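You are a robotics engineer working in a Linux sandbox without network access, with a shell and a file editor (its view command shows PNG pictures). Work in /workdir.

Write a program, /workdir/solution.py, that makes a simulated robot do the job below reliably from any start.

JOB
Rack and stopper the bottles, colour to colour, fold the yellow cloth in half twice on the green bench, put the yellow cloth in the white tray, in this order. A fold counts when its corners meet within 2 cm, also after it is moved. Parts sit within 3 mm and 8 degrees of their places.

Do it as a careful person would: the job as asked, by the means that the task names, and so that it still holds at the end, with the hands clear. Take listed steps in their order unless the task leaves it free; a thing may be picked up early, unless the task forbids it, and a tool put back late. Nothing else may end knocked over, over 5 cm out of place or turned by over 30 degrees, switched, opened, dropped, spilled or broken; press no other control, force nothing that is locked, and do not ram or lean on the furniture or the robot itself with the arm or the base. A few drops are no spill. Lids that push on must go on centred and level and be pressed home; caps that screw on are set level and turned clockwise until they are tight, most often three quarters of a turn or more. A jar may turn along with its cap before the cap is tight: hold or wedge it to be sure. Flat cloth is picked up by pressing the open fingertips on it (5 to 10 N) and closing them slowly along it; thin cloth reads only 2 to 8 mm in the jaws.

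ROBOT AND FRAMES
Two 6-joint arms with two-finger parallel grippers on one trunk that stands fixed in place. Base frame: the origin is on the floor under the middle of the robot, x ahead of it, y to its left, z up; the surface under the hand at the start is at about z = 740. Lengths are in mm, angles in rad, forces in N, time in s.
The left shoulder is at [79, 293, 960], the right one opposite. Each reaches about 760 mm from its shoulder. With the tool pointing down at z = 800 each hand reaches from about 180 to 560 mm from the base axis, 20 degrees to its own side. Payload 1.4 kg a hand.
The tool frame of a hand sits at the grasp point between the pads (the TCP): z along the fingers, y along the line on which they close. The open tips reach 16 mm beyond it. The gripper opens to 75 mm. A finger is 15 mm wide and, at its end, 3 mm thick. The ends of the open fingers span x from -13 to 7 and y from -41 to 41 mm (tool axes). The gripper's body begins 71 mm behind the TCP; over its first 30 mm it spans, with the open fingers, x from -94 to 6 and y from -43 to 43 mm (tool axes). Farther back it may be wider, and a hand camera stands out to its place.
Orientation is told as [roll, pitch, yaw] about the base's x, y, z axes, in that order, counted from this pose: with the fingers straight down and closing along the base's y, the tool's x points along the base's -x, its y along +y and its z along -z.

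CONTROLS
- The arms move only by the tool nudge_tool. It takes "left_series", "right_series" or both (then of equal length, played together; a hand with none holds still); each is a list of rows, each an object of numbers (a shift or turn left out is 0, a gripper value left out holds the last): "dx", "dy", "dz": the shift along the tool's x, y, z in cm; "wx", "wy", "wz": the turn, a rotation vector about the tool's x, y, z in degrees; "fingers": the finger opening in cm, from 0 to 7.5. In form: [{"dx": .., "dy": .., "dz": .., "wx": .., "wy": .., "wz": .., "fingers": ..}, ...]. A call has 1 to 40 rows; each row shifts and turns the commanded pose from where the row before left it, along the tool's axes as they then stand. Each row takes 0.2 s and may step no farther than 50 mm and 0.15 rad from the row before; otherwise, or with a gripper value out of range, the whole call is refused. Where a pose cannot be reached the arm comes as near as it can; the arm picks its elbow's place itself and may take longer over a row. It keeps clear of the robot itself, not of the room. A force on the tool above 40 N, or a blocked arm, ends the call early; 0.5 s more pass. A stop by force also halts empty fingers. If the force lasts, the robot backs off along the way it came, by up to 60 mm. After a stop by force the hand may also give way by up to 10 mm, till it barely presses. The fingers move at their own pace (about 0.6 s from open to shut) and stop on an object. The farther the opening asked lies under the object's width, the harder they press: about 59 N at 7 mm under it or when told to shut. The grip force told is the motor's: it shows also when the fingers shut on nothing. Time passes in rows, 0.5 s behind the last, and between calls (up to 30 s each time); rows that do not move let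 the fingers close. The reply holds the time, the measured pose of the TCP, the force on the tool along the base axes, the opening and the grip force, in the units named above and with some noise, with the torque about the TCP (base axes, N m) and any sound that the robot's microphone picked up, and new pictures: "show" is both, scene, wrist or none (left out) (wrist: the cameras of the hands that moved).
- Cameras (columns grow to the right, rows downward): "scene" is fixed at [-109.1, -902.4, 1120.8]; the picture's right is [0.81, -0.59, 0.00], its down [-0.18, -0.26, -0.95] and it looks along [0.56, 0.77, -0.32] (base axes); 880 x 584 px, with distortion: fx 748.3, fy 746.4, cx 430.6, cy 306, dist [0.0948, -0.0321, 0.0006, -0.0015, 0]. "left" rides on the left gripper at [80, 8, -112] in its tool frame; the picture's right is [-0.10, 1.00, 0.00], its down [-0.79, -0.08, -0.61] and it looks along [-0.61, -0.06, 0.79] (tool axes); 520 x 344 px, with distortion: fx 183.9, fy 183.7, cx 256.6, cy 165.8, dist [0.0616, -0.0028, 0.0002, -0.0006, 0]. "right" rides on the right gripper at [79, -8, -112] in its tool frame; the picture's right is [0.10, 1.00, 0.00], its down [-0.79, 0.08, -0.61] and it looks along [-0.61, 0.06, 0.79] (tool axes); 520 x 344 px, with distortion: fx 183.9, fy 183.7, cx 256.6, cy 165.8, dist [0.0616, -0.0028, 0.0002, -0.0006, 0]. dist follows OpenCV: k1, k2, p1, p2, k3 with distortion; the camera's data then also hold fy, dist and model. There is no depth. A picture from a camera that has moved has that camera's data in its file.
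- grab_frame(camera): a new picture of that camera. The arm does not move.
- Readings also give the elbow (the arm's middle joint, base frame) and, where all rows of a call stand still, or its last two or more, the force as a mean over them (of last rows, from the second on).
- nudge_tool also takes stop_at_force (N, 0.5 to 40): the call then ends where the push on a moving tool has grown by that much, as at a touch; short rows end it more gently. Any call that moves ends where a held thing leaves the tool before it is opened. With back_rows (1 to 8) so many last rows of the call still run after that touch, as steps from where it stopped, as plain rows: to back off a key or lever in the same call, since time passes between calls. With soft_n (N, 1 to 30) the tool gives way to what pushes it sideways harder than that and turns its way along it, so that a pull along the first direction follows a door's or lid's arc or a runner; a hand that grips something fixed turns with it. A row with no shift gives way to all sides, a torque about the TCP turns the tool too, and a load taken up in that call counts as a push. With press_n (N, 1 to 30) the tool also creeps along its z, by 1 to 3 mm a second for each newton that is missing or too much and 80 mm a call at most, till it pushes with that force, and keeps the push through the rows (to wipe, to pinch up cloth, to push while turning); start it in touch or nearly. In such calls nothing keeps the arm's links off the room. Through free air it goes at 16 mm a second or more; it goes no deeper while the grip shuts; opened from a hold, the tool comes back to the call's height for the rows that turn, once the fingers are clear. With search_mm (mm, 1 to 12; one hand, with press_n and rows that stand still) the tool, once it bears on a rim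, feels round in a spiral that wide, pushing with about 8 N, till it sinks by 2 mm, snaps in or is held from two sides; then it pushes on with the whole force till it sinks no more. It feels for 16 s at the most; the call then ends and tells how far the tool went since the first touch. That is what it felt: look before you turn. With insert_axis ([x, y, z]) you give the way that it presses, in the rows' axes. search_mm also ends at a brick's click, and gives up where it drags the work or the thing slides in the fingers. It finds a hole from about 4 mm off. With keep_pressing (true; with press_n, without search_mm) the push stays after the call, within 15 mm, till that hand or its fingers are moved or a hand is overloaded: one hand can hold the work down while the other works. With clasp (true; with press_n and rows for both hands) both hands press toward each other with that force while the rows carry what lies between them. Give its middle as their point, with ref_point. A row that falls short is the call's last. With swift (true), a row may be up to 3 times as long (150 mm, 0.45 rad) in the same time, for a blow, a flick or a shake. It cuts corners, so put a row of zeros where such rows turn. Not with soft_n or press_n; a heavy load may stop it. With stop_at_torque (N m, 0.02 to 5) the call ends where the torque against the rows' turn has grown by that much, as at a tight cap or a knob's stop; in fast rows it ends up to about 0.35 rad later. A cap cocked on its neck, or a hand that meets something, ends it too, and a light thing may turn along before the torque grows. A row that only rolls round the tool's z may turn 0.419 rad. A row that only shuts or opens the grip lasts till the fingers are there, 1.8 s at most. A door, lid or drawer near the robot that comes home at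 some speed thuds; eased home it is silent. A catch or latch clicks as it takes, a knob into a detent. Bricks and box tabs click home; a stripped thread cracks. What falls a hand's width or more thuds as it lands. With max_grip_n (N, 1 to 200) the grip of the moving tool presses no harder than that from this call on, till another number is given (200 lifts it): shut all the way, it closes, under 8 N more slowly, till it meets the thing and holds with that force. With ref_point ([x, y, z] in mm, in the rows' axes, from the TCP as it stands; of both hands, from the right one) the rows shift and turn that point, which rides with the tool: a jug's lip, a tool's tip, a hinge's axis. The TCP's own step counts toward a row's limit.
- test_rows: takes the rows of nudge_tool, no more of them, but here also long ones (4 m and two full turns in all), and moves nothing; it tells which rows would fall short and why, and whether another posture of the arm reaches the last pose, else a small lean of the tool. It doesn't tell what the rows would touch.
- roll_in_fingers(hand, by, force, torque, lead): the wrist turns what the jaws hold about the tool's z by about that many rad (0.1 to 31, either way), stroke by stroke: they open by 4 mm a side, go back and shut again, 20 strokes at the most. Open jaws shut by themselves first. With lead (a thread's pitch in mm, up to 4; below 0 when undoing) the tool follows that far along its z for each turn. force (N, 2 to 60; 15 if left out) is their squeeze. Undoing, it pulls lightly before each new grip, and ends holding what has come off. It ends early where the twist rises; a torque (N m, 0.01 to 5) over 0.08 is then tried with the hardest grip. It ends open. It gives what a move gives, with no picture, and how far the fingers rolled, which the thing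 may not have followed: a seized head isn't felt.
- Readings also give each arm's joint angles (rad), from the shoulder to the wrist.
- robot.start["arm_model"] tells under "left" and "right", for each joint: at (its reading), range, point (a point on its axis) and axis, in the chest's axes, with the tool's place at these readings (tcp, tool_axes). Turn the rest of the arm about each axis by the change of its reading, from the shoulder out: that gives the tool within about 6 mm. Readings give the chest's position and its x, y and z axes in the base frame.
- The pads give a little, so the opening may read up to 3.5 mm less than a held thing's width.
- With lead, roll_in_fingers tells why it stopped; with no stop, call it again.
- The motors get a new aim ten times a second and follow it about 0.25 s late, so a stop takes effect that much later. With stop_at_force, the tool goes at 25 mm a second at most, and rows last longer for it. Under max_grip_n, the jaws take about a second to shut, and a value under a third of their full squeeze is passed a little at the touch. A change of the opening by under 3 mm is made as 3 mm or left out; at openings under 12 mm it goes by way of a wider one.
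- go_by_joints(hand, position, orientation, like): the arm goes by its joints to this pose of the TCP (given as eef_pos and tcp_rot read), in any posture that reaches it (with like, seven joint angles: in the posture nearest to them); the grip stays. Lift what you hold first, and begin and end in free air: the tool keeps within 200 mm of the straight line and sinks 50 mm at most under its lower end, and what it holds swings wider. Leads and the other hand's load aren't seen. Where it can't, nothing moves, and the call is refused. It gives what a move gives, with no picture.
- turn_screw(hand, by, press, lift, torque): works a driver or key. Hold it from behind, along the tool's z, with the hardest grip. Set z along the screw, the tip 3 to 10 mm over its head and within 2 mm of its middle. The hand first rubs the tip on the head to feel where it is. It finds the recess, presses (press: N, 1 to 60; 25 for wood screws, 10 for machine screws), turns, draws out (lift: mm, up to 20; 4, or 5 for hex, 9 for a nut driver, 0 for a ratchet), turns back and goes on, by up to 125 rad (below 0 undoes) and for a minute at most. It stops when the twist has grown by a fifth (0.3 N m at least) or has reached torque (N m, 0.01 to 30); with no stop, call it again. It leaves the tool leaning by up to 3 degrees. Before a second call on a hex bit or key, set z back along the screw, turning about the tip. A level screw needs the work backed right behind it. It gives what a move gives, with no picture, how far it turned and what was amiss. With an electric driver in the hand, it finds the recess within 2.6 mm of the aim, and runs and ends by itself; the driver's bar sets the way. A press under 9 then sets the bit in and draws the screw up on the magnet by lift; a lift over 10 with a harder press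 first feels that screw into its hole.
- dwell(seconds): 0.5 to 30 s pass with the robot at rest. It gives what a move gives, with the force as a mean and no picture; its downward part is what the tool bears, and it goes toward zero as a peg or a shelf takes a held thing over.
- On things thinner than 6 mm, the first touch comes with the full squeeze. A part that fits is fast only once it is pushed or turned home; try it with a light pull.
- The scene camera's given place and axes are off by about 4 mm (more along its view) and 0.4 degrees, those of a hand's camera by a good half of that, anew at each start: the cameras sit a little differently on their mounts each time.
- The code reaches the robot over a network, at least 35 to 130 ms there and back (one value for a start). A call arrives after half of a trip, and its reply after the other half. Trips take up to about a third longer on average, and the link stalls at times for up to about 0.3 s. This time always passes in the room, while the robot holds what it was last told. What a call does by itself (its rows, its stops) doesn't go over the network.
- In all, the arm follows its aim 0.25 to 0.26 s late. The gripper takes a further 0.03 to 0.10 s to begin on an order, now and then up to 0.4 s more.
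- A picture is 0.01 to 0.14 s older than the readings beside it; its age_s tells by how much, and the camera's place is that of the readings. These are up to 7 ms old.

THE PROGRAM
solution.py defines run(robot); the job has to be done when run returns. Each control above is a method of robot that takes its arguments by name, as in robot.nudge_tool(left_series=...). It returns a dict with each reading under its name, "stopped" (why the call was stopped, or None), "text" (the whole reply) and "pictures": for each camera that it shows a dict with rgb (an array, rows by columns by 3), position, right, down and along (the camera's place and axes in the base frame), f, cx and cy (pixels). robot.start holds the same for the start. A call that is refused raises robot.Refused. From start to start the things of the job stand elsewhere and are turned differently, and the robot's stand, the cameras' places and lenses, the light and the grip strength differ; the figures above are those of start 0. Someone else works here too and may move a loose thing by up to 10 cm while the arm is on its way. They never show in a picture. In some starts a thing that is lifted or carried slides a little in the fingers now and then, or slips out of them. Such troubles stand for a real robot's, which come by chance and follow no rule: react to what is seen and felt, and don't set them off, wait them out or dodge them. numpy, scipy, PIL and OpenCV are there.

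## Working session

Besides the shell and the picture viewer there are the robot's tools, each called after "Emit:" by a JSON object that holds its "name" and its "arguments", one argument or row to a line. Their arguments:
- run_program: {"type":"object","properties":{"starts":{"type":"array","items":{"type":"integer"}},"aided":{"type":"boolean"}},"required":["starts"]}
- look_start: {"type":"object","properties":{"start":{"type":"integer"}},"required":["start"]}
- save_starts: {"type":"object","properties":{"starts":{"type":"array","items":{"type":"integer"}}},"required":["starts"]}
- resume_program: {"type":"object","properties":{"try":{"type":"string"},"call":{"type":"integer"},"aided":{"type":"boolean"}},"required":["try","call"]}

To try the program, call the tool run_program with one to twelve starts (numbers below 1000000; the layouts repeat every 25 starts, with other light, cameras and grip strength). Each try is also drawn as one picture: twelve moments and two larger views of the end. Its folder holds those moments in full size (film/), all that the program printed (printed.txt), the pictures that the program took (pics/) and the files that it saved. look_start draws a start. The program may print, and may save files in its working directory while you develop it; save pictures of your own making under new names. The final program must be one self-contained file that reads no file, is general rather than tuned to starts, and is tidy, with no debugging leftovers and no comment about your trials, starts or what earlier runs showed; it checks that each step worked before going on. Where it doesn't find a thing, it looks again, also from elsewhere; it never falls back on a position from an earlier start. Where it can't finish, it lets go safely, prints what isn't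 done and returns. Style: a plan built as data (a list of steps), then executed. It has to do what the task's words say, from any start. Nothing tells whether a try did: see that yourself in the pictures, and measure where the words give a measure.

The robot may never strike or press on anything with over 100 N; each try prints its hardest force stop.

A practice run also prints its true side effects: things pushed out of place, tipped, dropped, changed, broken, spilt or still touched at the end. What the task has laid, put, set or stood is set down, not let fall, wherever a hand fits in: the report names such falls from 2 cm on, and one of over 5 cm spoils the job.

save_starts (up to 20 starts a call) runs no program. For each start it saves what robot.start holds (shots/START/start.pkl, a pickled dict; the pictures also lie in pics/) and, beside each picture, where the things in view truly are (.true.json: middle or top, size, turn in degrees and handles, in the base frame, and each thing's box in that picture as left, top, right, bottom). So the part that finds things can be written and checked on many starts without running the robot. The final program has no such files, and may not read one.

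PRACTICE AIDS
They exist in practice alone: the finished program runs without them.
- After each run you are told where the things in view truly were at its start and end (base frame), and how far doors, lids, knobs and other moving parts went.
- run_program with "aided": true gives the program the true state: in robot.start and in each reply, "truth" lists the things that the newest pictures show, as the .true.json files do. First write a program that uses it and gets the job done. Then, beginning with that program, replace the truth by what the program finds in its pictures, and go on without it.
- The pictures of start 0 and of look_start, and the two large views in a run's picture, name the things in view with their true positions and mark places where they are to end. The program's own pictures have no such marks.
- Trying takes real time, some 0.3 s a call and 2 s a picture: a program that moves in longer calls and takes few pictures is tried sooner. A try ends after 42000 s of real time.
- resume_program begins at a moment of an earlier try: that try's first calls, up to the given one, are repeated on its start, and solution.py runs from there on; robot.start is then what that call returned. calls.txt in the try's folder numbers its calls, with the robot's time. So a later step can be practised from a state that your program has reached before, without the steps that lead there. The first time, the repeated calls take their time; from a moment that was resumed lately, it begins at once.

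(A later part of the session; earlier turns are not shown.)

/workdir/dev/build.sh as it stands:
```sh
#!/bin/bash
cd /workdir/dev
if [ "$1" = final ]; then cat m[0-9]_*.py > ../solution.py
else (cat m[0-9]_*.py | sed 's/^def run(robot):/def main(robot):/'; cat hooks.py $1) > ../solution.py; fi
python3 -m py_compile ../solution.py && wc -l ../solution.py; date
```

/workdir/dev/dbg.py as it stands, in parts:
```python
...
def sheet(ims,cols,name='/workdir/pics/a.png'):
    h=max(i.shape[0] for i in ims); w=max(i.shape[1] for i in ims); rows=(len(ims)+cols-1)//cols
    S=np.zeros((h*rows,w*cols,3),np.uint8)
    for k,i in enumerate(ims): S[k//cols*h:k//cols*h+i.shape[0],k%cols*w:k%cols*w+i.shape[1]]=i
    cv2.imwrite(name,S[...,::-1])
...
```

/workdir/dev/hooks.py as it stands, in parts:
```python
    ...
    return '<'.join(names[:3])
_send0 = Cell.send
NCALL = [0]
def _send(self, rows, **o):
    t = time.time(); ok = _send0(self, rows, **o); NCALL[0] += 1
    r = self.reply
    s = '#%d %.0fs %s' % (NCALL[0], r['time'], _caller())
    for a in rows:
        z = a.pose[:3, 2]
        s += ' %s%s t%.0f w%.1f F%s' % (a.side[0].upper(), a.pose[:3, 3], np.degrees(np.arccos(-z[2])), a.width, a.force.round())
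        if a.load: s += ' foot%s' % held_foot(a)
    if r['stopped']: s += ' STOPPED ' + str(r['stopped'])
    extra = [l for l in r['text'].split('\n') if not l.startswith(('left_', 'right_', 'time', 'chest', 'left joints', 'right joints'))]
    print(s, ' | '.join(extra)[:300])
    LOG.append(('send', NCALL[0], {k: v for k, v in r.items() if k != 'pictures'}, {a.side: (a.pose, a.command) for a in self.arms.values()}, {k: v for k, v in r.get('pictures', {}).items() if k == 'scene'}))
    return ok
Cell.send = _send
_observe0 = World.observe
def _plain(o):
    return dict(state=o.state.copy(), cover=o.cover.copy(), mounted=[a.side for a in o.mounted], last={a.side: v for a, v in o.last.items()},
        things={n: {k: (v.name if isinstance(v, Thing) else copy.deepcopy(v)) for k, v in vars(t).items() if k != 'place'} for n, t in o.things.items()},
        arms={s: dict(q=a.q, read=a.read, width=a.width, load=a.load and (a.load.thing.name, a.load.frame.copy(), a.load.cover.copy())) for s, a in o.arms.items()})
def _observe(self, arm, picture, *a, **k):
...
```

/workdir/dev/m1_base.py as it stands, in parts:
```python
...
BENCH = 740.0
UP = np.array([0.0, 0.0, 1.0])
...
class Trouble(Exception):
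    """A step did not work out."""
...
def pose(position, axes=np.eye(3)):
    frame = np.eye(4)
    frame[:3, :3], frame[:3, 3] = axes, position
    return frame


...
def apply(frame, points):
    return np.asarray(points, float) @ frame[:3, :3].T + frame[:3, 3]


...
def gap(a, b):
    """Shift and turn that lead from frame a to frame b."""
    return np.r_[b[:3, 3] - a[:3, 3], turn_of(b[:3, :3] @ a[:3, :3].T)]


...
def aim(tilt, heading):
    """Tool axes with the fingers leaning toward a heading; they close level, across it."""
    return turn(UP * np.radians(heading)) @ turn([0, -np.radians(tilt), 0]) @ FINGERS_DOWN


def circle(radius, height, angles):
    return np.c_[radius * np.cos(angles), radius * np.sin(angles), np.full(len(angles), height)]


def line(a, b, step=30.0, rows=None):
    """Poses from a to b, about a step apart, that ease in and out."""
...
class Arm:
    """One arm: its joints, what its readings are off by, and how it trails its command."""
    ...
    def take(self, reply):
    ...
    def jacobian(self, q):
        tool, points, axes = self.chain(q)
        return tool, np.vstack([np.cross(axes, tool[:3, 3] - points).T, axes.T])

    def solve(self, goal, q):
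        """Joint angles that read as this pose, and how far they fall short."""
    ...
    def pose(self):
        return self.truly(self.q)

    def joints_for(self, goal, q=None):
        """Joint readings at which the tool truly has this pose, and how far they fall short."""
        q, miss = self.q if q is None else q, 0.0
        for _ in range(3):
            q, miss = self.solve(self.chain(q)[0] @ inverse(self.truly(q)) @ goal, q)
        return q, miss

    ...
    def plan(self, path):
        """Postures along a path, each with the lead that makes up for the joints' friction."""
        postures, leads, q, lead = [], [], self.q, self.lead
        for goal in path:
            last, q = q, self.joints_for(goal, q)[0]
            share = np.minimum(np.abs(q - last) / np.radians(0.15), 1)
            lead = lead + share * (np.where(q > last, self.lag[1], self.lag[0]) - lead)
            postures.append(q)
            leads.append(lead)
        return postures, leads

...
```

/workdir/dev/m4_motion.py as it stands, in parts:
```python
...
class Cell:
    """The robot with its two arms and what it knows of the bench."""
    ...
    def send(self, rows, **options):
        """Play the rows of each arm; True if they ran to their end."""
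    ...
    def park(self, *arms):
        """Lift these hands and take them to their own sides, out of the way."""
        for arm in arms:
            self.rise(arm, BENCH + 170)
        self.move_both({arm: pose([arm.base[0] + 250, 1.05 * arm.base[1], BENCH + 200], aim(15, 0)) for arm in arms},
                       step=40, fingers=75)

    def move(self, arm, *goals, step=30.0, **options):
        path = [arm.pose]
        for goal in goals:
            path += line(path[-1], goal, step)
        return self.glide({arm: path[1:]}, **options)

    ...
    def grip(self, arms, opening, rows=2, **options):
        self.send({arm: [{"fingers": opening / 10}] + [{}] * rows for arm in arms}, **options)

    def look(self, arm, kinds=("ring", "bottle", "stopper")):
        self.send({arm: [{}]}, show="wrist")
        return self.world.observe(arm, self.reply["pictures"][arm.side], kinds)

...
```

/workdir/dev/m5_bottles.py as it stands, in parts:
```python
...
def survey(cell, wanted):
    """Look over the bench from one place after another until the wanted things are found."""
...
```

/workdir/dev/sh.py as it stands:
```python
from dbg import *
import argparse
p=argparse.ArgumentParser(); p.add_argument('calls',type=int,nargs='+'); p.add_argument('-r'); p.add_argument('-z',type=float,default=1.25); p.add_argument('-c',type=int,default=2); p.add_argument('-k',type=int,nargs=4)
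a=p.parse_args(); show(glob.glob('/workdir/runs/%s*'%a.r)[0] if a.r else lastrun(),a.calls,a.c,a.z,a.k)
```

View /workdir/runs/005_start5/film.png

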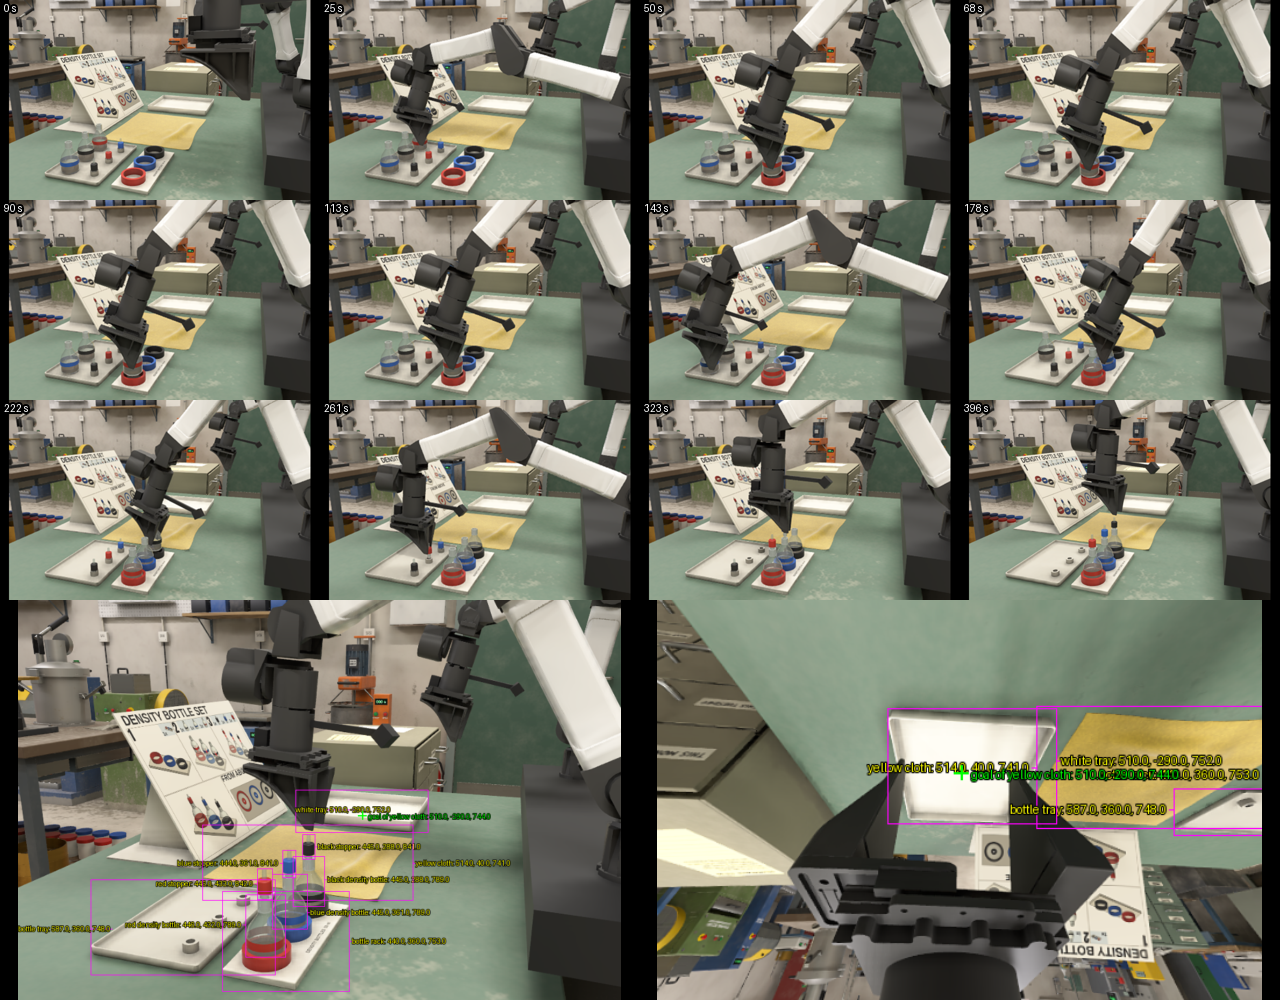

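```bash
cd /workdir/dev
cat > plot.py <<'E'
import numpy as np, cv2
def scatter(series,w=420,h=300,title=''):
    I=np.full((h,w,3),255,np.uint8); X=np.concatenate([s[0] for s in series]); Y=np.concatenate([s[1] for s in series])
    x0,x1,y0,y1=X.min(),X.max(),Y.min(),Y.max(); f=lambda x,y:(int(30+(x-x0)/(x1-x0+1e-9)*(w-40)),int(h-20-(y-y0)/(y1-y0+1e-9)*(h-40)))
    cv2.line(I,f(x0,0),f(x1,0),(200,200,200)); cv2.line(I,f(0,y0),f(0,y1),(200,200,200))
    for s,c in zip(series,[(0,0,200),(200,0,0),(0,150,0),(200,0,200)]):
        for x,y in zip(s[0],s[1]): cv2.circle(I,f(x,y),2,c,-1)
    cv2.putText(I,'%s x[%.2f,%.2f] y[%.2f,%.2f]'%(title,x0,x1,y0,y1),(4,12),0,.4,(0,0,0)); return I
E
cat > t_a.py <<'E'
from dbg import *
from plot import scatter
L=pickle.load(open('../runs/005_start5/log.pkl','rb'))
S=[e for e in L if e[0]=='send']
names={int(l.split()[0][1:]):l.split()[2] for l in open('../runs/005_start5/printed.txt') if l.startswith('#')}
a=Arm('left',L[0][2]); Q=[];C=[];N=[]
for e in S:
    a.take(e[2]); Q.append(a.q); C.append(a.solve(e[3]['left'][1],a.q)[0]); N.append(names[e[1]])
Q=np.degrees(Q);C=np.degrees(C); pickle.dump((Q,C,N),open('qc5.pkl','wb'))
st=np.array([n.startswith('settle<line') for n in N])[1:]; lk=np.array([n.startswith('look') for n in N])[1:]
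dq=np.diff(Q,axis=0); s=(C-Q)[1:]; s0=(C[1:]-Q[:-1])
ims=[scatter([(s0[st,j],dq[st,j]),(s0[lk,j],dq[lk,j])],title='J%d cmd-q_before -> dq'%j) for j in range(6)]
sheet(ims,3)
for k in range(24,52): print(k+1,N[k][:10],np.round(C[k]-C[k-1],2),np.round(Q[k]-Q[k-1],2),np.round(C[k]-Q[k],2))
E
python3 t_a.py
```

```text
25 move<line_ [-0.18  3.37  2.92 -7.21 -0.78 -0.9 ] [-0.12  3.41  2.66 -5.74 -0.15 -0.57] [-0.12  0.46  0.76 -1.12 -0.38 -0.13]
26 settle<lin [ 0.51 -1.69  0.11 -0.   -0.08  0.6 ] [ 0.31 -0.17 -0.    0.07 -0.1   0.28] [ 0.08 -1.06  0.87 -1.2  -0.36  0.19]
27 settle<lin [-0.47 -0.04  0.11 -0.07  0.83 -0.47] [-0.27 -0.1   0.55 -0.63  0.22 -0.14] [-0.12 -1.    0.43 -0.64  0.25 -0.13]
28 settle<lin [ 0.49 -0.16 -1.49  0.98 -0.7   0.03] [ 0.19 -0.03 -0.54  0.46 -0.45  0.02] [ 0.18 -1.13 -0.51 -0.12  0.   -0.12]
29 settle<lin [-0.54  0.02  1.16  0.03  0.58 -0.15] [-0.28 -0.04  0.04  0.11  0.17 -0.25] [-0.08 -1.07  0.61 -0.2   0.41 -0.01]
30 settle<lin [ 0.48  1.65  0.13 -0.65 -0.    0.5 ] [ 0.23  0.15  0.56 -0.36  0.01 -0.  ] [ 0.18  0.44  0.17 -0.49  0.4   0.49]
31 settle<lin [-0.46 -1.61 -1.35 -0.04  0.04  0.09] [-0.23 -0.22 -0.41  0.06 -0.08  0.1 ] [-0.06 -0.96 -0.77 -0.59  0.52  0.48]
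32 look<line_ [-0.  0. -0.  0.  0. -0.] [ 0.01  0.   -0.03  0.03  0.    0.  ] [-0.06 -0.97 -0.74 -0.62  0.51  0.47]
33 settle<lin [ 0.48  0.01  0.02  0.91 -0.02  0.09] [ 0.31  0.05 -0.03 -0.01  0.09  0.44] [ 0.11 -1.01 -0.68  0.3   0.4   0.12]
34 settle<lin [-0.44 -0.03  0.04  0.08  0.02 -0.42] [-0.27 -0.01 -0.1   0.39 -0.   -0.25] [-0.05 -1.03 -0.54 -0.01  0.42 -0.05]
35 settle<lin [ 0.46  1.6  -0.02 -0.91 -0.05  0.02] [ 0.3   0.04  0.15 -0.71  0.16  0.11] [ 0.11  0.53 -0.71 -0.21  0.21 -0.14]
36 settle<lin [-0.42 -1.69  1.29  0.71 -0.61  0.01] [-0.17 -0.05 -0.06  0.45  0.   -0.  ] [-0.14 -1.11  0.64  0.05 -0.41 -0.13]
37 look<line_ [ 0.  0. -0.  0.  0. -0.] [-0.    0.05 -0.12  0.18 -0.   -0.  ] [-0.14 -1.16  0.75 -0.13 -0.4  -0.13]
38 settle<lin [ 0.56  0.02  0.07 -0.72 -0.13 -0.  ] [ 0.14 -0.14  0.53 -0.45 -0.44 -0.08] [ 0.29 -1.    0.29 -0.4  -0.09 -0.05]
39 settle<lin [-0.55  0.01 -1.43 -0.    0.65 -0.22] [-0.3  -0.   -0.21 -0.2   0.09 -0.17] [ 0.04 -0.99 -0.93 -0.2   0.47 -0.11]
40 settle<lin [ 0.47 -0.03  1.48  0.65  0.03  0.03] [ 0.32  0.04  0.16  0.2   0.31 -0.07] [ 0.19 -1.06  0.39  0.24  0.19 -0.  ]
41 settle<lin [-0.03 -0.02 -1.5   0.02 -0.61  0.53] [-0.01 -0.11 -0.6   0.32 -0.2   0.2 ] [ 0.17 -0.97 -0.51 -0.05 -0.23  0.33]
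42 settle<lin [-0.39  1.65  1.21  0.33  0.02  0.01] [-0.2   0.2   0.21  0.34 -0.07  0.07] [-0.02  0.48  0.49 -0.05 -0.13  0.27]
43 settle<lin [ 0.44  0.1  -1.56 -0.96  0.04 -0.04] [ 0.31  0.16 -0.64 -0.32  0.05  0.13] [ 0.11  0.42 -0.43 -0.7  -0.14  0.1 ]
44 look<line_ [ 0.  0.  0. -0. -0.  0.] [-0.   -0.01 -0.01  0.02  0.   -0.  ] [ 0.11  0.43 -0.42 -0.72 -0.14  0.1 ]
45 move<line_ [ 0.32 -1.12  1.84 -0.48  0.46 -0.04] [ 0.03 -0.09  1.36 -1.1   0.01  0.02] [ 0.41 -0.6   0.06 -0.1   0.31  0.04]
46 settle<lin [ 0.03 -0.67 -1.2   0.68  0.05 -0.32] [ 0.21 -0.05 -0.78  0.82  0.06 -0.23] [ 0.23 -1.22 -0.36 -0.24  0.29 -0.05]
47 settle<lin [-0.53  0.02  0.83  0.61  0.02  0.52] [-0.38  0.    0.17  0.06 -0.11  0.12] [ 0.08 -1.2   0.29  0.31  0.43  0.35]
48 settle<lin [ 0.41  0.02  0.06  0.03  0.04 -0.02] [ 0.32 -0.08  0.23  0.26  0.18  0.13] [ 0.18 -1.1   0.13  0.08  0.28  0.2 ]
49 settle<lin [-0.42  1.74 -1.37 -1.1  -0.   -0.03] [-0.16  0.13 -0.49 -0.8   0.24 -0.09] [-0.09  0.51 -0.75 -0.23  0.04  0.25]
50 settle<lin [ 0.52 -1.67  1.44  0.94 -0.54  0.19] [ 0.14 -0.07  0.59  0.69 -0.42  0.18] [ 0.29 -1.09  0.11  0.02 -0.08  0.27]
51 settle<lin [-0.55  1.65 -1.39 -1.01  0.61 -0.6 ] [-0.29  0.13 -0.78 -0.44  0.15 -0.26] [ 0.03  0.42 -0.5  -0.54  0.38 -0.06]
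52 move<seat: [-0.23  2.    1.84 -3.26 -0.02 -0.18] [-0.03  1.01  0.59 -2.41  0.04 -0.12] [-0.18  1.41  0.74 -1.39  0.31 -0.13]
```

View /workdir/pics/a.png

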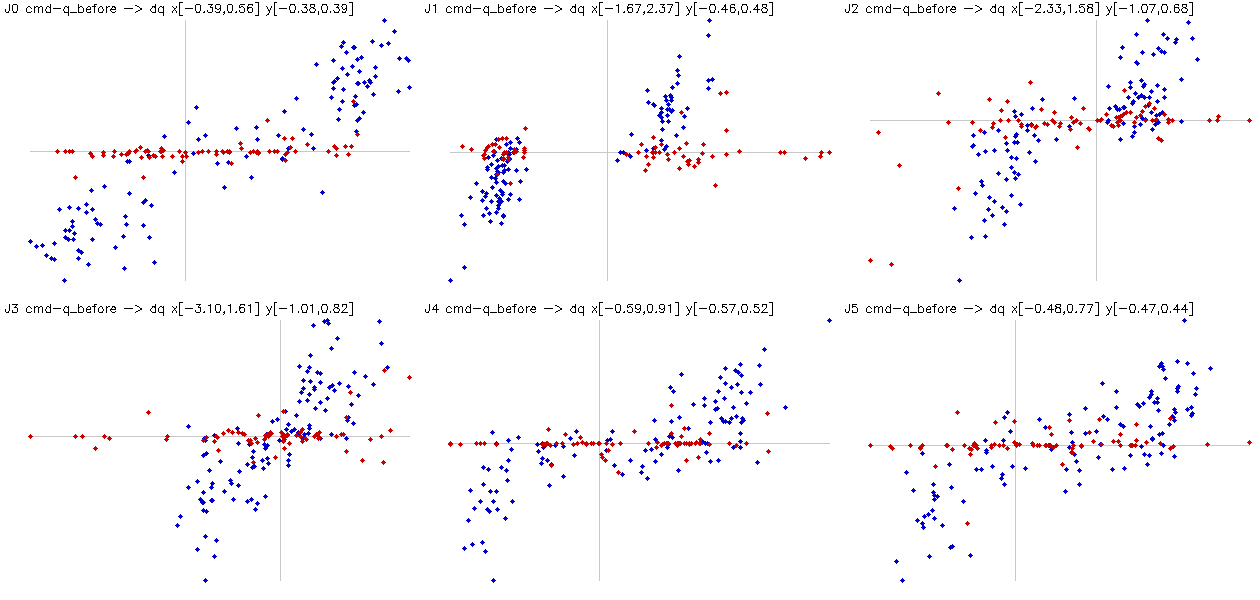

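```bash
cd /workdir && grep -v '^$' runs/005_start5/printed.txt | cut -c1-150 | grep -E -B0 '=====|seat:1011|seat:1017|seat:1018|seat:1019|seat:102[0-9] |grip<pick' | grep -v rise; grep -v '^$' runs/005_start5/printed.txt | cut -c1-170 | awk '/===== blue stopper/,/===== black stopper/' | grep -v settle | head -50
```

```text
===== red bottle [622.8 287.8 744.    0. ] [447.  432.2 740.1   0. ]
--
#14 25s grip<pick:953 L[621.  287.  778.8] t20 w43.9 F[-5. -0.  1.] 
--
#52 68s move<seat:1011 L[453.1 435.8 800.2] t21 w43.9 F[-0.  0.  8.] foot[457.3 437.4 765.7] 
--
#84 100s move<seat:1011 L[443.8 433.4 798.3] t20 w43.9 F[-1. -1.  4.] foot[447.1 434.6 763.8] 
--
#106 123s move<seat:1011 L[439.7 431.7 793.3] t20 w43.9 F[ 0. -0.  1.] foot[443.  433.1 759. ] 
#107 125s move<seat:1018 L[439.7 432.3 784. ] t19 w43.9 F[-2. -2. 10.] foot[443.  433.7 749.7] 
#108 126s look<seat:1019 L[439.7 432.3 784. ] t19 w43.9 F[-1. -2.  8.] foot[443.  433.7 749.7] 
--
#109 127s move<seat:1020 L[438.8 431.4 786.8] t20 w43.9 F[-1. -2.  5.] foot[442.1 432.8 752.5] 
#110 128s grip<seat:1021 L[438.7 431.5 786.8] t19 w60.9 F[-0. -1.  3.] foot[441.9 432.8 752.4] 
#111 130s move<seat:1024 L[441.1 432.2 797.7] t20 w60.9 F[ 3. -1. -4.] 
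#112 131s look<seat:1025 L[441.2 432.2 797.6] t20 w60.9 F[ 0. -0. -2.] 
--
===== blue bottle [616.2 436.  743.6   0. ] [441.6 359.9 740.3   0. ]
--
#126 151s grip<pick:953 L[609.8 432.3 779.2] t24 w43.9 F[2. 0. 1.] 
--
#145 175s move<seat:1011 L[434.  359.5 793.4] t25 w43.9 F[ 0. -0.  2.] foot[441.2 360.6 758.7] 
#146 177s move<seat:1018 L[433.9 359.6 782.5] t25 w43.9 F[-2. -1.  8.] foot[441.3 360.8 747.8] 
#147 178s look<seat:1019 L[433.9 359.6 782.5] t25 w43.9 F[-2. -0.  8.] foot[441.3 360.7 747.8] 
--
#148 179s move<seat:1020 L[433.9 359.3 785.8] t25 w43.9 F[-0.  0.  5.] foot[441.4 360.5 751.2] 
#149 180s grip<seat:1021 L[433.7 359.5 785.8] t25 w60.9 F[1. 1. 1.] foot[441.2 360.7 751.2] 
#150 182s move<seat:1024 L[435.3 359.  796.1] t25 w60.9 F[ 1. -0. -2.] 
#151 182s look<seat:1025 L[435.4 359.2 796.1] t25 w60.9 F[ 1.  0. -2.] 
--
===== black bottle [616.4 361.2 743.9  -0. ] [442.4 287.2 740.1   0. ]
--
#165 203s grip<pick:953 L[614.4 360.9 777.9] t20 w43.9 F[ 2. -0.  2.] 
--
#195 237s move<seat:1011 L[438.6 288.2 789.8] t19 w43.9 F[-1.  0.  2.] foot[440.7 288.4 756.5] 
#196 239s move<seat:1018 L[438.6 288.  782.6] t20 w43.9 F[-4.  0. 10.] foot[440.7 288.2 749.3] 
#197 240s look<seat:1019 L[438.7 288.  782.5] t20 w43.9 F[-3.  0. 10.] foot[440.9 288.2 749.3] 
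--
#198 241s move<seat:1020 L[439.2 287.4 786.1] t20 w43.9 F[-0. -0.  5.] foot[441.5 287.7 752.9] 
#199 243s grip<seat:1021 L[438.2 287.4 785.3] t20 w60.9 F[-1. -0.  3.] foot[440.5 287.6 752.1] 
#200 244s move<seat:1024 L[440.6 287.5 796.8] t20 w60.9 F[ 0.  0. -2.] 
#201 245s look<seat:1025 L[440.6 287.5 796.9] t21 w60.9 F[ 0. -0. -2.] 
--
===== red stopper [547.2 361.3 743.8   0. ] [441.4 432.4 750.5  -0. ]
--
#210 259s grip<pick:953 L[549.5 361.3 774.3] t5 w16.0 F[-1.  0.  1.] 
--
#233 286s move<seat:1011 L[444.5 433.9 853.5] t5 w16.0 F[ 1. -0.  5.] foot[441.7 433.  822.9] 
#234 288s move<seat:1018 L[444.9 434.4 849.5] t5 w16.0 F[-0. -0.  8.] foot[442.2 433.6 818.9] 
#235 289s look<seat:1019 L[444.9 434.4 849.5] t5 w16.0 F[0. 0. 8.] foot[442.2 433.6 818.9] 
--
#236 290s move<seat:1020 L[444.8 433.6 851.8] t5 w16.0 F[-7. -2.  3.] foot[442.  432.7 821.2] 
#237 291s grip<seat:1021 L[445.3 434.3 851.4] t5 w33.0 F[-1. -0.  2.] foot[442.7 433.4 820.8] 
#238 293s move<seat:1024 L[446.2 434.2 864.4] t5 w33.0 F[-1. -0. -2.] 
#239 293s look<seat:1025 L[446.3 434.3 864.4] t5 w33.0 F[ 0. -0. -2.] 
--
===== blue stopper [548.3 290.1 743.6  -0. ] [440.3 359.9 750.4  -0. ]
--
#253 312s grip<pick:953 L[540.8 288.8 772.6] t3 w16.0 F[-6.  0. -0.] 
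--
#278 341s move<seat:1011 L[433.9 359.4 850.9] t3 w16.0 F[2. 0. 4.] foot[440.8 360.4 821.5] 
#279 343s move<seat:1018 L[434.8 360.3 846.5] t4 w16.0 F[ 1.  0. 10.] foot[441.8 361.4 817.2] 
#280 344s look<seat:1019 L[434.7 360.3 846.5] t4 w16.0 F[1. 1. 9.] foot[441.7 361.4 817.2] 
--
#281 345s move<seat:1020 L[435.4 358.9 849.9] t4 w16.0 F[4. 1. 4.] foot[442.4 359.8 820.6] 
#282 346s grip<seat:1021 L[435.3 359.6 848.9] t4 w33.0 F[ 1. -0.  2.] foot[442.4 360.6 819.6] 
#283 348s move<seat:1024 L[437.3 360.3 862.2] t4 w33.0 F[ 0.  1. -2.] 
#284 348s look<seat:1025 L[437.3 360.3 862.2] t4 w33.0 F[ 0. -0. -2.] 
--
===== black stopper [542.3 432.9 743.8  -0. ] [441.3 287.1 750.1  -0. ]
--
#298 367s grip<pick:953 L[538.  430.7 772.2] t4 w16.0 F[-2. -1.  0.] 
--
#311 387s move<seat:1011 L[437.2 287.5 851.2] t4 w15.8 F[1. 0. 4.] foot[442.2 287.4 822.8] 
#312 389s move<seat:1018 L[437.5 287.5 846.7] t4 w15.8 F[ 2.  0. 10.] foot[442.7 287.3 818.3] 
#313 389s look<seat:1019 L[437.5 287.5 846.7] t4 w15.8 F[ 2. -0.  9.] foot[442.7 287.3 818.3] 
--
#314 390s move<seat:1020 L[437.5 287.4 849.5] t4 w15.8 F[-2.  0.  2.] foot[442.6 287.3 821.1] 
#315 392s grip<seat:1021 L[438.2 287.6 849.1] t5 w32.8 F[ 1. -1.  2.] foot[443.4 287.6 820.7] 
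#316 393s move<seat:1024 L[435.1 288.  857.5] t4 w32.8 F[-1.  1. -2.] 
#317 394s look<seat:1025 L[435.3 288.  857.7] t4 w32.8 F[-1. -1. -1.] 
--
===== blue stopper [548.3 290.1 743.6  -0. ] [440.3 359.9 750.4  -0. ]
#241 297s move<pick:938 L[521.4 289.4 877.2] t5 w40.0 F[-7.  1. -2.] 
#242 298s look<pick:939 L[521.5 289.3 877.2] t5 w40.0 F[-7.  0. -1.] 
   seen ..X....XX. corr [-0.3  1.1 -0. ] [ 0.2  0.  -0.1] 
#243 300s move<pick:944 L[549.7 290.9 810. ] t5 w40.0 F[-9.  0. -1.] 
#244 300s look<pick:945 L[549.8 290.8 810.1] t5 w40.0 F[-7.  0.  0.] 
   seen .......XX. corr [-0.3  0.   0.1] [-0.1  0.1 -0.1] 
#245 302s move<pick:950 L[546.5 290.4 776.9] t5 w40.0 F[1. 0. 1.] 
#246 303s look<pick:951 L[546.4 290.4 776.9] t5 w40.0 F[ 0. -1.  2.] 
   seen .......XX. corr [-0.2 -0.   0.4] [-0.  0. -0.] 
#253 312s grip<pick:953 L[540.8 288.8 772.6] t3 w16.0 F[-6.  0. -0.] 
#254 313s look<pick:959 L[540.9 288.8 772.6] t3 w16.0 F[-6. -0. -0.] foot[548.4 288.5 743.6] 
   seen ........X. corr [-0.2  0.6 -0.1] [-0.  0.  0.] load True [-5.1 -0.  29.8] ax [0.1 0. ]
#255 314s move<seat:1003 L[540.5 288.7 789.4] t3 w16.0 F[ 7.  0. -3.] foot[547.2 288.4 759.9] 
#256 316s move<seat:1004 L[538.9 287.6 880.5] t3 w16.0 F[-12.   1.  -3.] foot[545.4 287.2 851. ] 
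#257 319s move<seat:1006 L[433.1 360.1 881.5] t3 w16.0 F[4. 0. 0.] foot[439.8 361.2 852. ] 
#258 320s look<line_up:985<seat:1008 L[433.  360.2 881.6] t3 w16.0 F[4. 1. 1.] foot[439.7 361.3 852.1] 
   seen XXXXXXX.X. corr [ 1.3 -3.  -1. ] [-0.1 -0.1 -0.1] load True [-5.1 -0.1 29.8] ax [-0.1 -0.2]
#259 321s look<line_up:985<seat:1010 L[434.3 357.2 880.6] t3 w16.0 F[4. 0. 1.] foot[441.2 358.2 851.2] 
   seen XXXXXXX.X. corr [0.1 0.1 0.1] [-0.1  0.  -0. ] load False SLID [-5.1 -0.1 29.8] ax [-0.1 -0.1]
#260 322s move<line_up:993<seat:1010 L[433.  359.2 861.7] t3 w16.0 F[2. 0. 2.] foot[439.6 360.2 832.2] 
#267 329s look<line_up:985<seat:1010 L[432.1 359.  863.2] t3 w16.0 F[ 1. -1. -2.] foot[438.8 359.9 833.8] 
   seen XXXXXXX.X. corr [ 0.   0.6 -0.3] [ 0.  0. -0.] load True [-5.2 -0.1 29.7] ax [0.1 0.2]
#271 333s look<line_up:985<seat:1010 L[433.4 359.1 862. ] t3 w16.0 F[-0.  0. -2.] foot[440.3 360.  832.6] 
   seen XXXXXXX.X. corr [-0.   0.9  0. ] [0.  0.1 0. ] load True [-5.2 -0.2 29.7] ax [-0.1  0. ]
#277 339s look<line_up:985<seat:1010 L[433.4 358.9 864. ] t3 w16.0 F[ 1. -0. -1.] foot[440.3 359.8 834.6] 
   seen XXXXXXX.X. corr [0.1 0.2 0.2] [-0.   0.1  0.1] load False SLID [-5.2 -0.2 29.7] ax [0. 0.]
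#278 341s move<seat:1011 L[433.9 359.4 850.9] t3 w16.0 F[2. 0. 4.] foot[440.8 360.4 821.5] 
#279 343s move<seat:1018 L[434.8 360.3 846.5] t4 w16.0 F[ 1.  0. 10.] foot[441.8 361.4 817.2] 
#280 344s look<seat:1019 L[434.7 360.3 846.5] t4 w16.0 F[1. 1. 9.] foot[441.7 361.4 817.2] 
   seen XXXXXXX.X. corr [ 0.6 -0.6  1.9] [-0.1 -0.  -0.1] load False SLID [-5.2 -0.2 29.7] ax [-0.4 -0.2]
#281 345s move<seat:1020 L[435.4 358.9 849.9] t4 w16.0 F[4. 1. 4.] foot[442.4 359.8 820.6] 
#282 346s grip<seat:1021 L[435.3 359.6 848.9] t4 w33.0 F[ 1. -0.  2.] foot[442.4 360.6 819.6] 
#283 348s move<seat:1024 L[437.3 360.3 862.2] t4 w33.0 F[ 0.  1. -2.] 
#284 348s look<seat:1025 L[437.3 360.3 862.2] t4 w33.0 F[ 0. -0. -2.] 
   seen XXXXXXXX.. corr [-1.1 -0.6 -2.3] [-0.  -0.  -0.3] 
#285 350s move<rise:865<seat:1026 L[436.  359.6 890.2] t4 w33.0 F[ 1.  0. -2.] 
===== black stopper [542.3 432.9 743.8  -0. ] [441.3 287.1 750.1  -0. ]
```

```bash
cd /workdir/dev && cat > t_a.py <<'E'
from dbg import *
from plot import scatter
L=pickle.load(open('../runs/005_start5/log.pkl','rb'))
S=[e for e in L if e[0]=='send']
a=Arm('left',L[0][2]); T=[];D=[]
for e in S[2:]:
    r=e[2]; a.take(r); J=a.jacobian(a.q)[1]
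    if 'left_mean force' not in r: continue
    T.append(-(J[:3].T@np.array(r['left_mean force'])/1000+J[3:].T@np.array(r['left_moment']))); D.append(a.solve(e[3]['left'][1],a.q)[0]-a.q)
T=np.array(T);D=np.array(D)
for j in range(6):
    p=np.polyfit(D[:,j],T[:,j],1); print(j,p,np.std(T[:,j]-np.polyval(p,D[:,j])),np.std(T[:,j]))
print(np.degrees(a.range)); print(a.points,a.axes,a.tool)
E
python3 t_a.py; python3 -c "
import json;d=json.load(open('/workdir/shots/5/pics/000_scene.true.json'));print([t for t in d if 'cloth' in t['name']])" 2>&1 | cut -c1-900; ls ../shots/5/pics
```

```text
0 [33.31 -0.05] 0.12464252860271444 0.16556740702459138
1 [27.52  0.06] 0.9457336787063048 1.0786081874687732
2 [71.33  0.16] 0.7030120055121223 1.1462276513224736
3 [-15.39  -0.2 ] 0.7441333625529215 0.7789642936183867
4 [-0.37  0.02] 0.0654413580474807 0.06546804923418414
5 [ 5.3 -0. ] 0.06017335047163376 0.06434619170151044
[[-148.  173.]
 [ -88.  118.]
 [   2.  175.]
 [ -88.   88.]
 [   2.  178.]
 [-118.  118.]]
[[  59.9  299.9  919. ]
 [  72.6  315.4  959.9]
 [  80.4  324.9 1223.6]
 [ 239.1  518.9 1251.9]
 [ 264.9  550.5 1178.6]
 [ 240.2  520.5 1142.6]] [[ 0.    0.   -1.  ]
 [-0.77  0.63  0.  ]
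 [-0.77  0.63  0.  ]
 [-0.77  0.63  0.  ]
 [ 0.63  0.77  0.02]
 [-0.01 -0.02  1.  ]] [[  -1.      0.      0.01  197.5 ]
 [   0.      1.      0.02  522.5 ]
 [  -0.01    0.02   -1.   1011.2 ]
 [   0.      0.      0.      1.  ]]
Traceback (most recent call last):
  File "<string>", line 2, in <module>
    import json;d=json.load(open('/workdir/shots/5/pics/000_scene.true.json'));print([t for t in d if 'cloth' in t['name']])
                                                                                                                 ~^^^^^^^^
TypeError: string indices must be integers, not 'str'
000_left.json
000_left.png
000_left.true.json
000_right.json
000_right.png
000_right.true.json
000_scene.json
000_scene.png
000_scene.true.json
```

```bash
cd /workdir/dev && python3 - <<'E'
s=open('hooks.py').read()
s=s.replace("""    print(s, ' | '.join(extra)[:300])
""","""    print(s, ' | '.join(extra)[:300])
    for t in truth_list(r):
        if t['name'] == 'yellow cloth':
            TRUE['cloth'] = t
            key = [k for k in t if 'corner' in k][0]
            line_ = '   CLOTH %s %s' % (np.array(t[key]).round().astype(int).tolist(), {k: v for k, v in t.items() if k not in (key, 'name', 'box', 'boxes', 'seen in')} if VERBOSE[0] else '')
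            if line_ != TRUE.get('last'): print(line_[:600])
            TRUE['last'] = line_; VERBOSE[0] = False; break
""").replace("_send0 = Cell.send","""TRUE = {}; VERBOSE = [True]
def truth_list(r):
    t = r.get('truth') or []
    if isinstance(t, dict): t = [x for v in t.values() for x in (v if isinstance(v, list) else [v])]
    return [x for x in t if isinstance(x, dict) and 'name' in x]
def true_corners():
    t = TRUE['cloth']; return np.array(t[[k for k in t if 'corner' in k][0]], float)
def snap(cell, arm):
    cell.send({arm: [{}]}, show='both')
_send0 = Cell.send""").replace("{k: v for k, v in r.get('pictures', {}).items() if k == 'scene'}","r.get('pictures', {}) if o.get('show') == 'both' else {}")
open('hooks.py','w').write(s)
E
python3 - <<'E'
import pickle
L=pickle.load(open('/workdir/runs/002_start5/log.pkl','rb'))
for e in L[:3]:
    d=e if isinstance(e,dict) else [x for x in e if isinstance(x,dict)][-1]
    if 'truth' in d: print(type(d['truth']),[t for t in d['truth'] if 'yellow' in t['name']]); break
E
cat > e4.py <<'E'
TIP = np.array([0, 0, 16.0])
def tip_pose(xy, h, tilt, heading):
    axes = aim(tilt, heading); return pose(np.r_[xy, BENCH + h] - axes @ TIP, axes)
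def pinch_try(cell, arm, xy, tilt, heading, opening, force=7):
    print('===== pinch', xy, tilt, heading, opening)
    cell.move(arm, tip_pose(xy, 60, tilt, heading), fingers=opening); cell.look(arm)
    cell.move(arm, tip_pose(xy, 8, tilt, heading), step=10); snap(cell, arm)
    axis = list(map(float, arm.read[:3, :3].T @ -UP))
    cell.send({arm: [{}] * 10}, press_n=force, max_grip_n=200, show='both')
    print('tip', apply(arm.pose, TIP))
    cell.send({arm: [{'fingers': float(w) / 10} for w in list(np.arange(opening - 4, 3, -4)) + [0]] + [{}] * 2}, press_n=force, show='both')
    print('tip', apply(arm.pose, TIP), 'cmd-read', gap(arm.read, arm.command)[:3])
    cell.send({arm: [{'dz': -0.5}] * 8}, show='both')
    print('tip', apply(arm.pose, TIP), 'cmd-read', gap(arm.read, arm.command)[:3])
    arm.command = arm.read
    cell.move(arm, tip_pose(xy + [-10 if xy[0] > 500 else 10, -10], 70, tilt, heading), step=10); snap(cell, arm)
    cell.move(arm, tip_pose(xy, 5, tilt, heading), step=10); snap(cell, arm)
    cell.grip([arm], opening); snap(cell, arm)
    cell.move(arm, tip_pose(xy, 60, tilt, heading), step=10); snap(cell, arm)
def main(robot):
    cell = Cell(robot); W = cell.world
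    cell.park(cell.left, cell.right)
    survey(cell, [t for t in W.things.values() if t.kind != 'tray'])
    C = true_corners()
    arm = cell.left
    cell.move(arm, tip_pose(C[3, :2] + [20, -28], 150, 0, 0))
    pinch_try(cell, arm, C[3, :2] + [20, -28], 0, 0, 32)
    cell.move(arm, tip_pose(C[2, :2] + [-20, -28], 100, 30, 0))
    pinch_try(cell, arm, C[2, :2] + [-20, -28], 30, 0, 32)
E
./build.sh e4.py
```

```text
<class 'list'> [{'name': 'yellow cloth', 'centre': [514.0, 40.0, 741.0], 'corners': [[662.0, 210.0, 741.0], [364.0, 206.0, 746.0], [367.0, -126.0, 741.0], [664.0, -129.0, 742.0]], 'top_z': 752.0, 'own_corners': [[367.0, -126.0, 741.0], [664.0, -129.0, 742.0], [662.0, 210.0, 741.0], [364.0, 206.0, 746.0]], 'lies_open': 1.0}]
1120 ../solution.py
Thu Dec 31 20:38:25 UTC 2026
```

Emit:
{"name": "run_program", "arguments": {
  "starts": [5],
  "aided": true
}}

```text
start 5: the program ran to its end; ended at 46 s after 25 calls; force stops 6, the hardest at 66 N; side effects: none; picture: runs/006_start5/film.png
truly, at the start (base frame, mm): bottle rack middle [440.0, 360.0, 753.0], turned -90.0 degrees; red density bottle middle [620.0, 288.0, 783.0], turned -90.0 degrees; red stopper middle [550.0, 360.0, 765.0], turned -90.0 degrees; blue density bottle middle [620.0, 432.0, 783.0], turned -90.0 degrees; blue stopper middle [550.0, 288.0, 765.0], turned -90.0 degrees; black density bottle middle [620.0, 360.0, 783.0], turned -90.0 degrees; black stopper middle [550.0, 432.0, 765.0], turned -90.0 degrees; yellow cloth middle [514.0, 40.0, 741.0], its own corners [[367.0, -126.0, 741.0], [664.0, -129.0, 742.0], [662.0, 210.0, 741.0], [364.0, 206.0, 746.0]], 100% lying open; green bench top [520.0, 40.0, 740.0], turned -90.0 degrees; cloth tray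 top [510.0, -290.0, 744.0], turned -90.0 degrees; white tray middle [510.0, -290.0, 752.0], turned -90.0 degrees
truly, at the end (base frame, mm): bottle rack middle [440.0, 360.0, 753.0], turned -90.0 degrees; red density bottle middle [620.0, 288.0, 783.0], turned -90.0 degrees; red stopper middle [550.0, 360.0, 765.0], turned -90.0 degrees; blue density bottle middle [620.0, 432.0, 783.0], turned -90.0 degrees; blue stopper middle [550.0, 288.0, 765.0], turned -90.0 degrees; black density bottle middle [620.0, 360.0, 783.0], turned -90.0 degrees; black stopper middle [550.0, 432.0, 765.0], turned -90.0 degrees; yellow cloth middle [510.0, 32.0, 741.0], its own corners [[365.0, -135.0, 741.0], [662.0, -132.0, 742.0], [655.0, 204.0, 741.0], [359.0, 194.0, 745.0]], 98% lying open; green bench top [520.0, 40.0, 740.0], turned -90.0 degrees; cloth tray top [510.0, -290.0, 744.0], turned -90.0 degrees; white tray middle [510.0, -290.0, 752.0], turned -90.0 degrees
```

```bash
cd /workdir && grep -v '^$' runs/006_start5/printed.txt | cut -c1-260 | tail -48
```

```text
#11 24s move<pinch_try:1098 L[474.6  -5.8 770.4] t1 w32.5 F[ 8. -6.  1.] STOPPED stopped in row 4 (left hand): the force on the tool passed its limit at 65 N (the readings are from after the stop); the commanded pose is now the measured one stops so far: 2, th
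   CLOTH [[661, 210, 741], [364, 207, 746], [367, -126, 741], [665, -128, 742]] 
#12 25s snap<pinch_try:1098 L[469.4  -2.4 765.8] t2 w32.5 F[ 8. -6. -0.] stops so far: 2, the hardest at 65 N
#13 27s pinch_try L[471.   -3.5 763. ] t1 w32.3 F[-3.  2.  5.] stops so far: 2, the hardest at 65 N
   CLOTH [[661, 210, 741], [364, 206, 746], [368, -126, 741], [666, -129, 742]] 
tip [470.6  -3.5 747. ]
#14 29s pinch_try L[465.6  -1.  756.4] t3 w14.8 F[ 7. -7. -0.] STOPPED stopped in row 4 (left hand): the force on the tool passed its limit at 40 N (the readings are from after the stop); the commanded pose is now the measured one stops so far: 3, the hardest 
   CLOTH [[657, 205, 741], [361, 195, 746], [362, -124, 741], [661, -131, 742]] 
tip [464.8  -0.9 740.4] cmd-read [0. 0. 0.]
#15 31s pinch_try L[468.2  -2.3 796.8] t2 w14.8 F[-7.  4. -0.] stops so far: 3, the hardest at 65 N
   CLOTH [[657, 205, 741], [360, 194, 745], [362, -125, 741], [661, -131, 742]] 
tip [467.8  -2.5 780.8] cmd-read [ -2.4   1.4 -41.1]
#16 33s move<pinch_try:1107 L[468.   -1.8 768.3] t2 w14.8 F[-4.  3. -2.] STOPPED stopped in row 4 (left hand): the force on the tool passed its limit at 66 N (the readings are from after the stop); the commanded pose is now the measured one stops so far: 4, th
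   CLOTH [[657, 205, 741], [360, 195, 745], [363, -126, 741], [661, -131, 742]] 
#17 34s snap<pinch_try:1107 L[467.8  -1.9 767.7] t2 w14.8 F[-2.  1. -2.] stops so far: 4, the hardest at 66 N
#18 36s move<pinch_try:1108 L[464.    0.8 766.2] t3 w14.8 F[-5.  5.  1.] STOPPED stopped in row 3 (left hand): the force on the tool passed its limit at 40 N (the readings are from after the stop); the commanded pose is now the measured one stops so far: 5, th
#19 37s snap<pinch_try:1108 L[466.1  -0.5 765.7] t3 w14.8 F[ 9. -6.  0.] stops so far: 5, the hardest at 66 N
#20 39s grip<pinch_try:1109 L[465.   -0.1 765.8] t3 w31.6 F[ 6. -4.  1.] stops so far: 5, the hardest at 66 N
   CLOTH [[655, 204, 741], [359, 194, 746], [365, -135, 741], [662, -132, 742]] 
#21 39s snap<pinch_try:1109 L[465.   -0.1 765.8] t3 w31.6 F[ 6. -4. -0.] stops so far: 5, the hardest at 66 N
#22 41s move<pinch_try:1110 L[467.6  -1.5 767.7] t3 w31.6 F[-5.  4.  2.] STOPPED stopped in row 3 (left hand): the force on the tool passed its limit at 51 N (the readings are from after the stop); the commanded pose is now the measured one stops so far: 6, th
   CLOTH [[655, 204, 741], [359, 194, 745], [365, -135, 741], [662, -132, 742]] 
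#23 42s snap<pinch_try:1110 L[465.9  -0.2 765.8] t3 w31.6 F[-5.  5.  1.] stops so far: 6, the hardest at 66 N
#24 45s move L[ 338.1 -151.1  846.6] t30 w31.8 F[  5. -11.   0.] stops so far: 6, the hardest at 66 N
===== pinch [ 347. -154.] 30 0 32
Traceback (most recent call last):
  File "solution.py", line 1087, in run
    try: main(robot)
         ~~~~^^^^^^^
  File "solution.py", line 1120, in main
    pinch_try(cell, arm, C[2, :2] + [-20, -28], 30, 0, 32)
    ~~~~~~~~~^^^^^^^^^^^^^^^^^^^^^^^^^^^^^^^^^^^^^^^^^^^^^
  File "solution.py", line 1097, in pinch_try
    cell.move(arm, tip_pose(xy, 60, tilt, heading), fingers=opening); cell.look(arm)
    ~~~~~~~~~^^^^^^^^^^^^^^^^^^^^^^^^^^^^^^^^^^^^^^^^^^^^^^^^^^^^^^^
  File "solution.py", line 833, in move
    return self.glide({arm: path[1:]}, **options)
           ~~~~~~~~~~^^^^^^^^^^^^^^^^^^^^^^^^^^^^
  File "solution.py", line 811, in glide
    if not self.send(rows, **options):
           ~~~~~~~~~^^^^^^^^^^^^^^^^^
  File "solution.py", line 1053, in _send
    t = time.time(); ok = _send0(self, rows, **o); NCALL[0] += 1
                          ~~~~~~^^^^^^^^^^^^^^^^^
  File "solution.py", line 796, in send
    raise Trouble("an arm did not get where it was sent")
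<run_path>.Trouble: an arm did not get where it was sent
real time 81
```

```bash
cd /workdir/dev && cat > ed.py <<'E'
def sub(f,a,b,n=1):
    s=open(f).read(); assert s.count(a)>=1,(f,a); open(f,'w').write(s.replace(a,b) if n==0 else s.replace(a,b,n))
def between(f,a,b,new):
    s=open(f).read(); i=s.index(a); j=s.index(b,i+1) if b else len(s); open(f,'w').write(s[:i]+new+s[j:])
E
python3 - <<'E'
from ed import *
sub('hooks.py',"[k for k in t if 'corner' in k][0]","'own_corners'",0)
sub('m1_base.py','''            last, q = q, self.joints_for(goal, q)[0]
''','''            last, (q, miss) = q, self.joints_for(goal, q)
            if miss > 2 or q[2] < min(0.45, last[2]):
                raise Trouble(f"the {self.side} arm cannot reach {goal[:3, 3].round()}")
''')
E
./build.sh e4.py
```

```text
1122 ../solution.py
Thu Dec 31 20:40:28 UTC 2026
```

Emit:
{"name": "run_program", "arguments": {
  "starts": [5],
  "aided": true
}}

```text
start 5: the program ran to its end; ended at 74 s after 39 calls; force stops 0; side effects: none; picture: runs/007_start5/film.png
truly, at the start (base frame, mm): bottle rack middle [440.0, 360.0, 753.0], turned -90.0 degrees; red density bottle middle [620.0, 288.0, 783.0], turned -90.0 degrees; red stopper middle [550.0, 360.0, 765.0], turned -90.0 degrees; blue density bottle middle [620.0, 432.0, 783.0], turned -90.0 degrees; blue stopper middle [550.0, 288.0, 765.0], turned -90.0 degrees; black density bottle middle [620.0, 360.0, 783.0], turned -90.0 degrees; black stopper middle [550.0, 432.0, 765.0], turned -90.0 degrees; yellow cloth middle [514.0, 40.0, 741.0], its own corners [[367.0, -126.0, 741.0], [664.0, -129.0, 742.0], [662.0, 210.0, 741.0], [364.0, 206.0, 746.0]], 100% lying open; green bench top [520.0, 40.0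, 740.0], turned -90.0 degrees; cloth tray top [510.0, -290.0, 744.0], turned -90.0 degrees; white tray middle [510.0, -290.0, 752.0], turned -90.0 degrees
truly, at the end (base frame, mm): bottle rack middle [440.0, 360.0, 753.0], turned -90.0 degrees; red density bottle middle [620.0, 288.0, 783.0], turned -90.0 degrees; red stopper middle [550.0, 360.0, 765.0], turned -90.0 degrees; blue density bottle middle [620.0, 432.0, 783.0], turned -90.0 degrees; blue stopper middle [550.0, 288.0, 765.0], turned -90.0 degrees; black density bottle middle [620.0, 360.0, 783.0], turned -90.0 degrees; black stopper middle [550.0, 432.0, 765.0], turned -90.0 degrees; yellow cloth middle [531.0, 76.0, 743.0], its own corners [[370.0, -71.0, 741.0], [668.0, -98.0, 742.0], [639.0, 215.0, 741.0], [416.0, 251.0, 742.0]], 89% lying open; green bench top [520.0, 40.0, 740.0], turned -90.0 degrees; cloth tray top [510.0, -290.0, 744.0], turned -90.0 degrees; bottle tray middle [590.0, 360.0, 748.0], turned -90.0 degrees; density bottle leaflet middle [787.0, -33.0, 873.0], turned -90.0 degrees; white tray middle [510.0, -290.0, 752.0], turned -90.0 degrees
```

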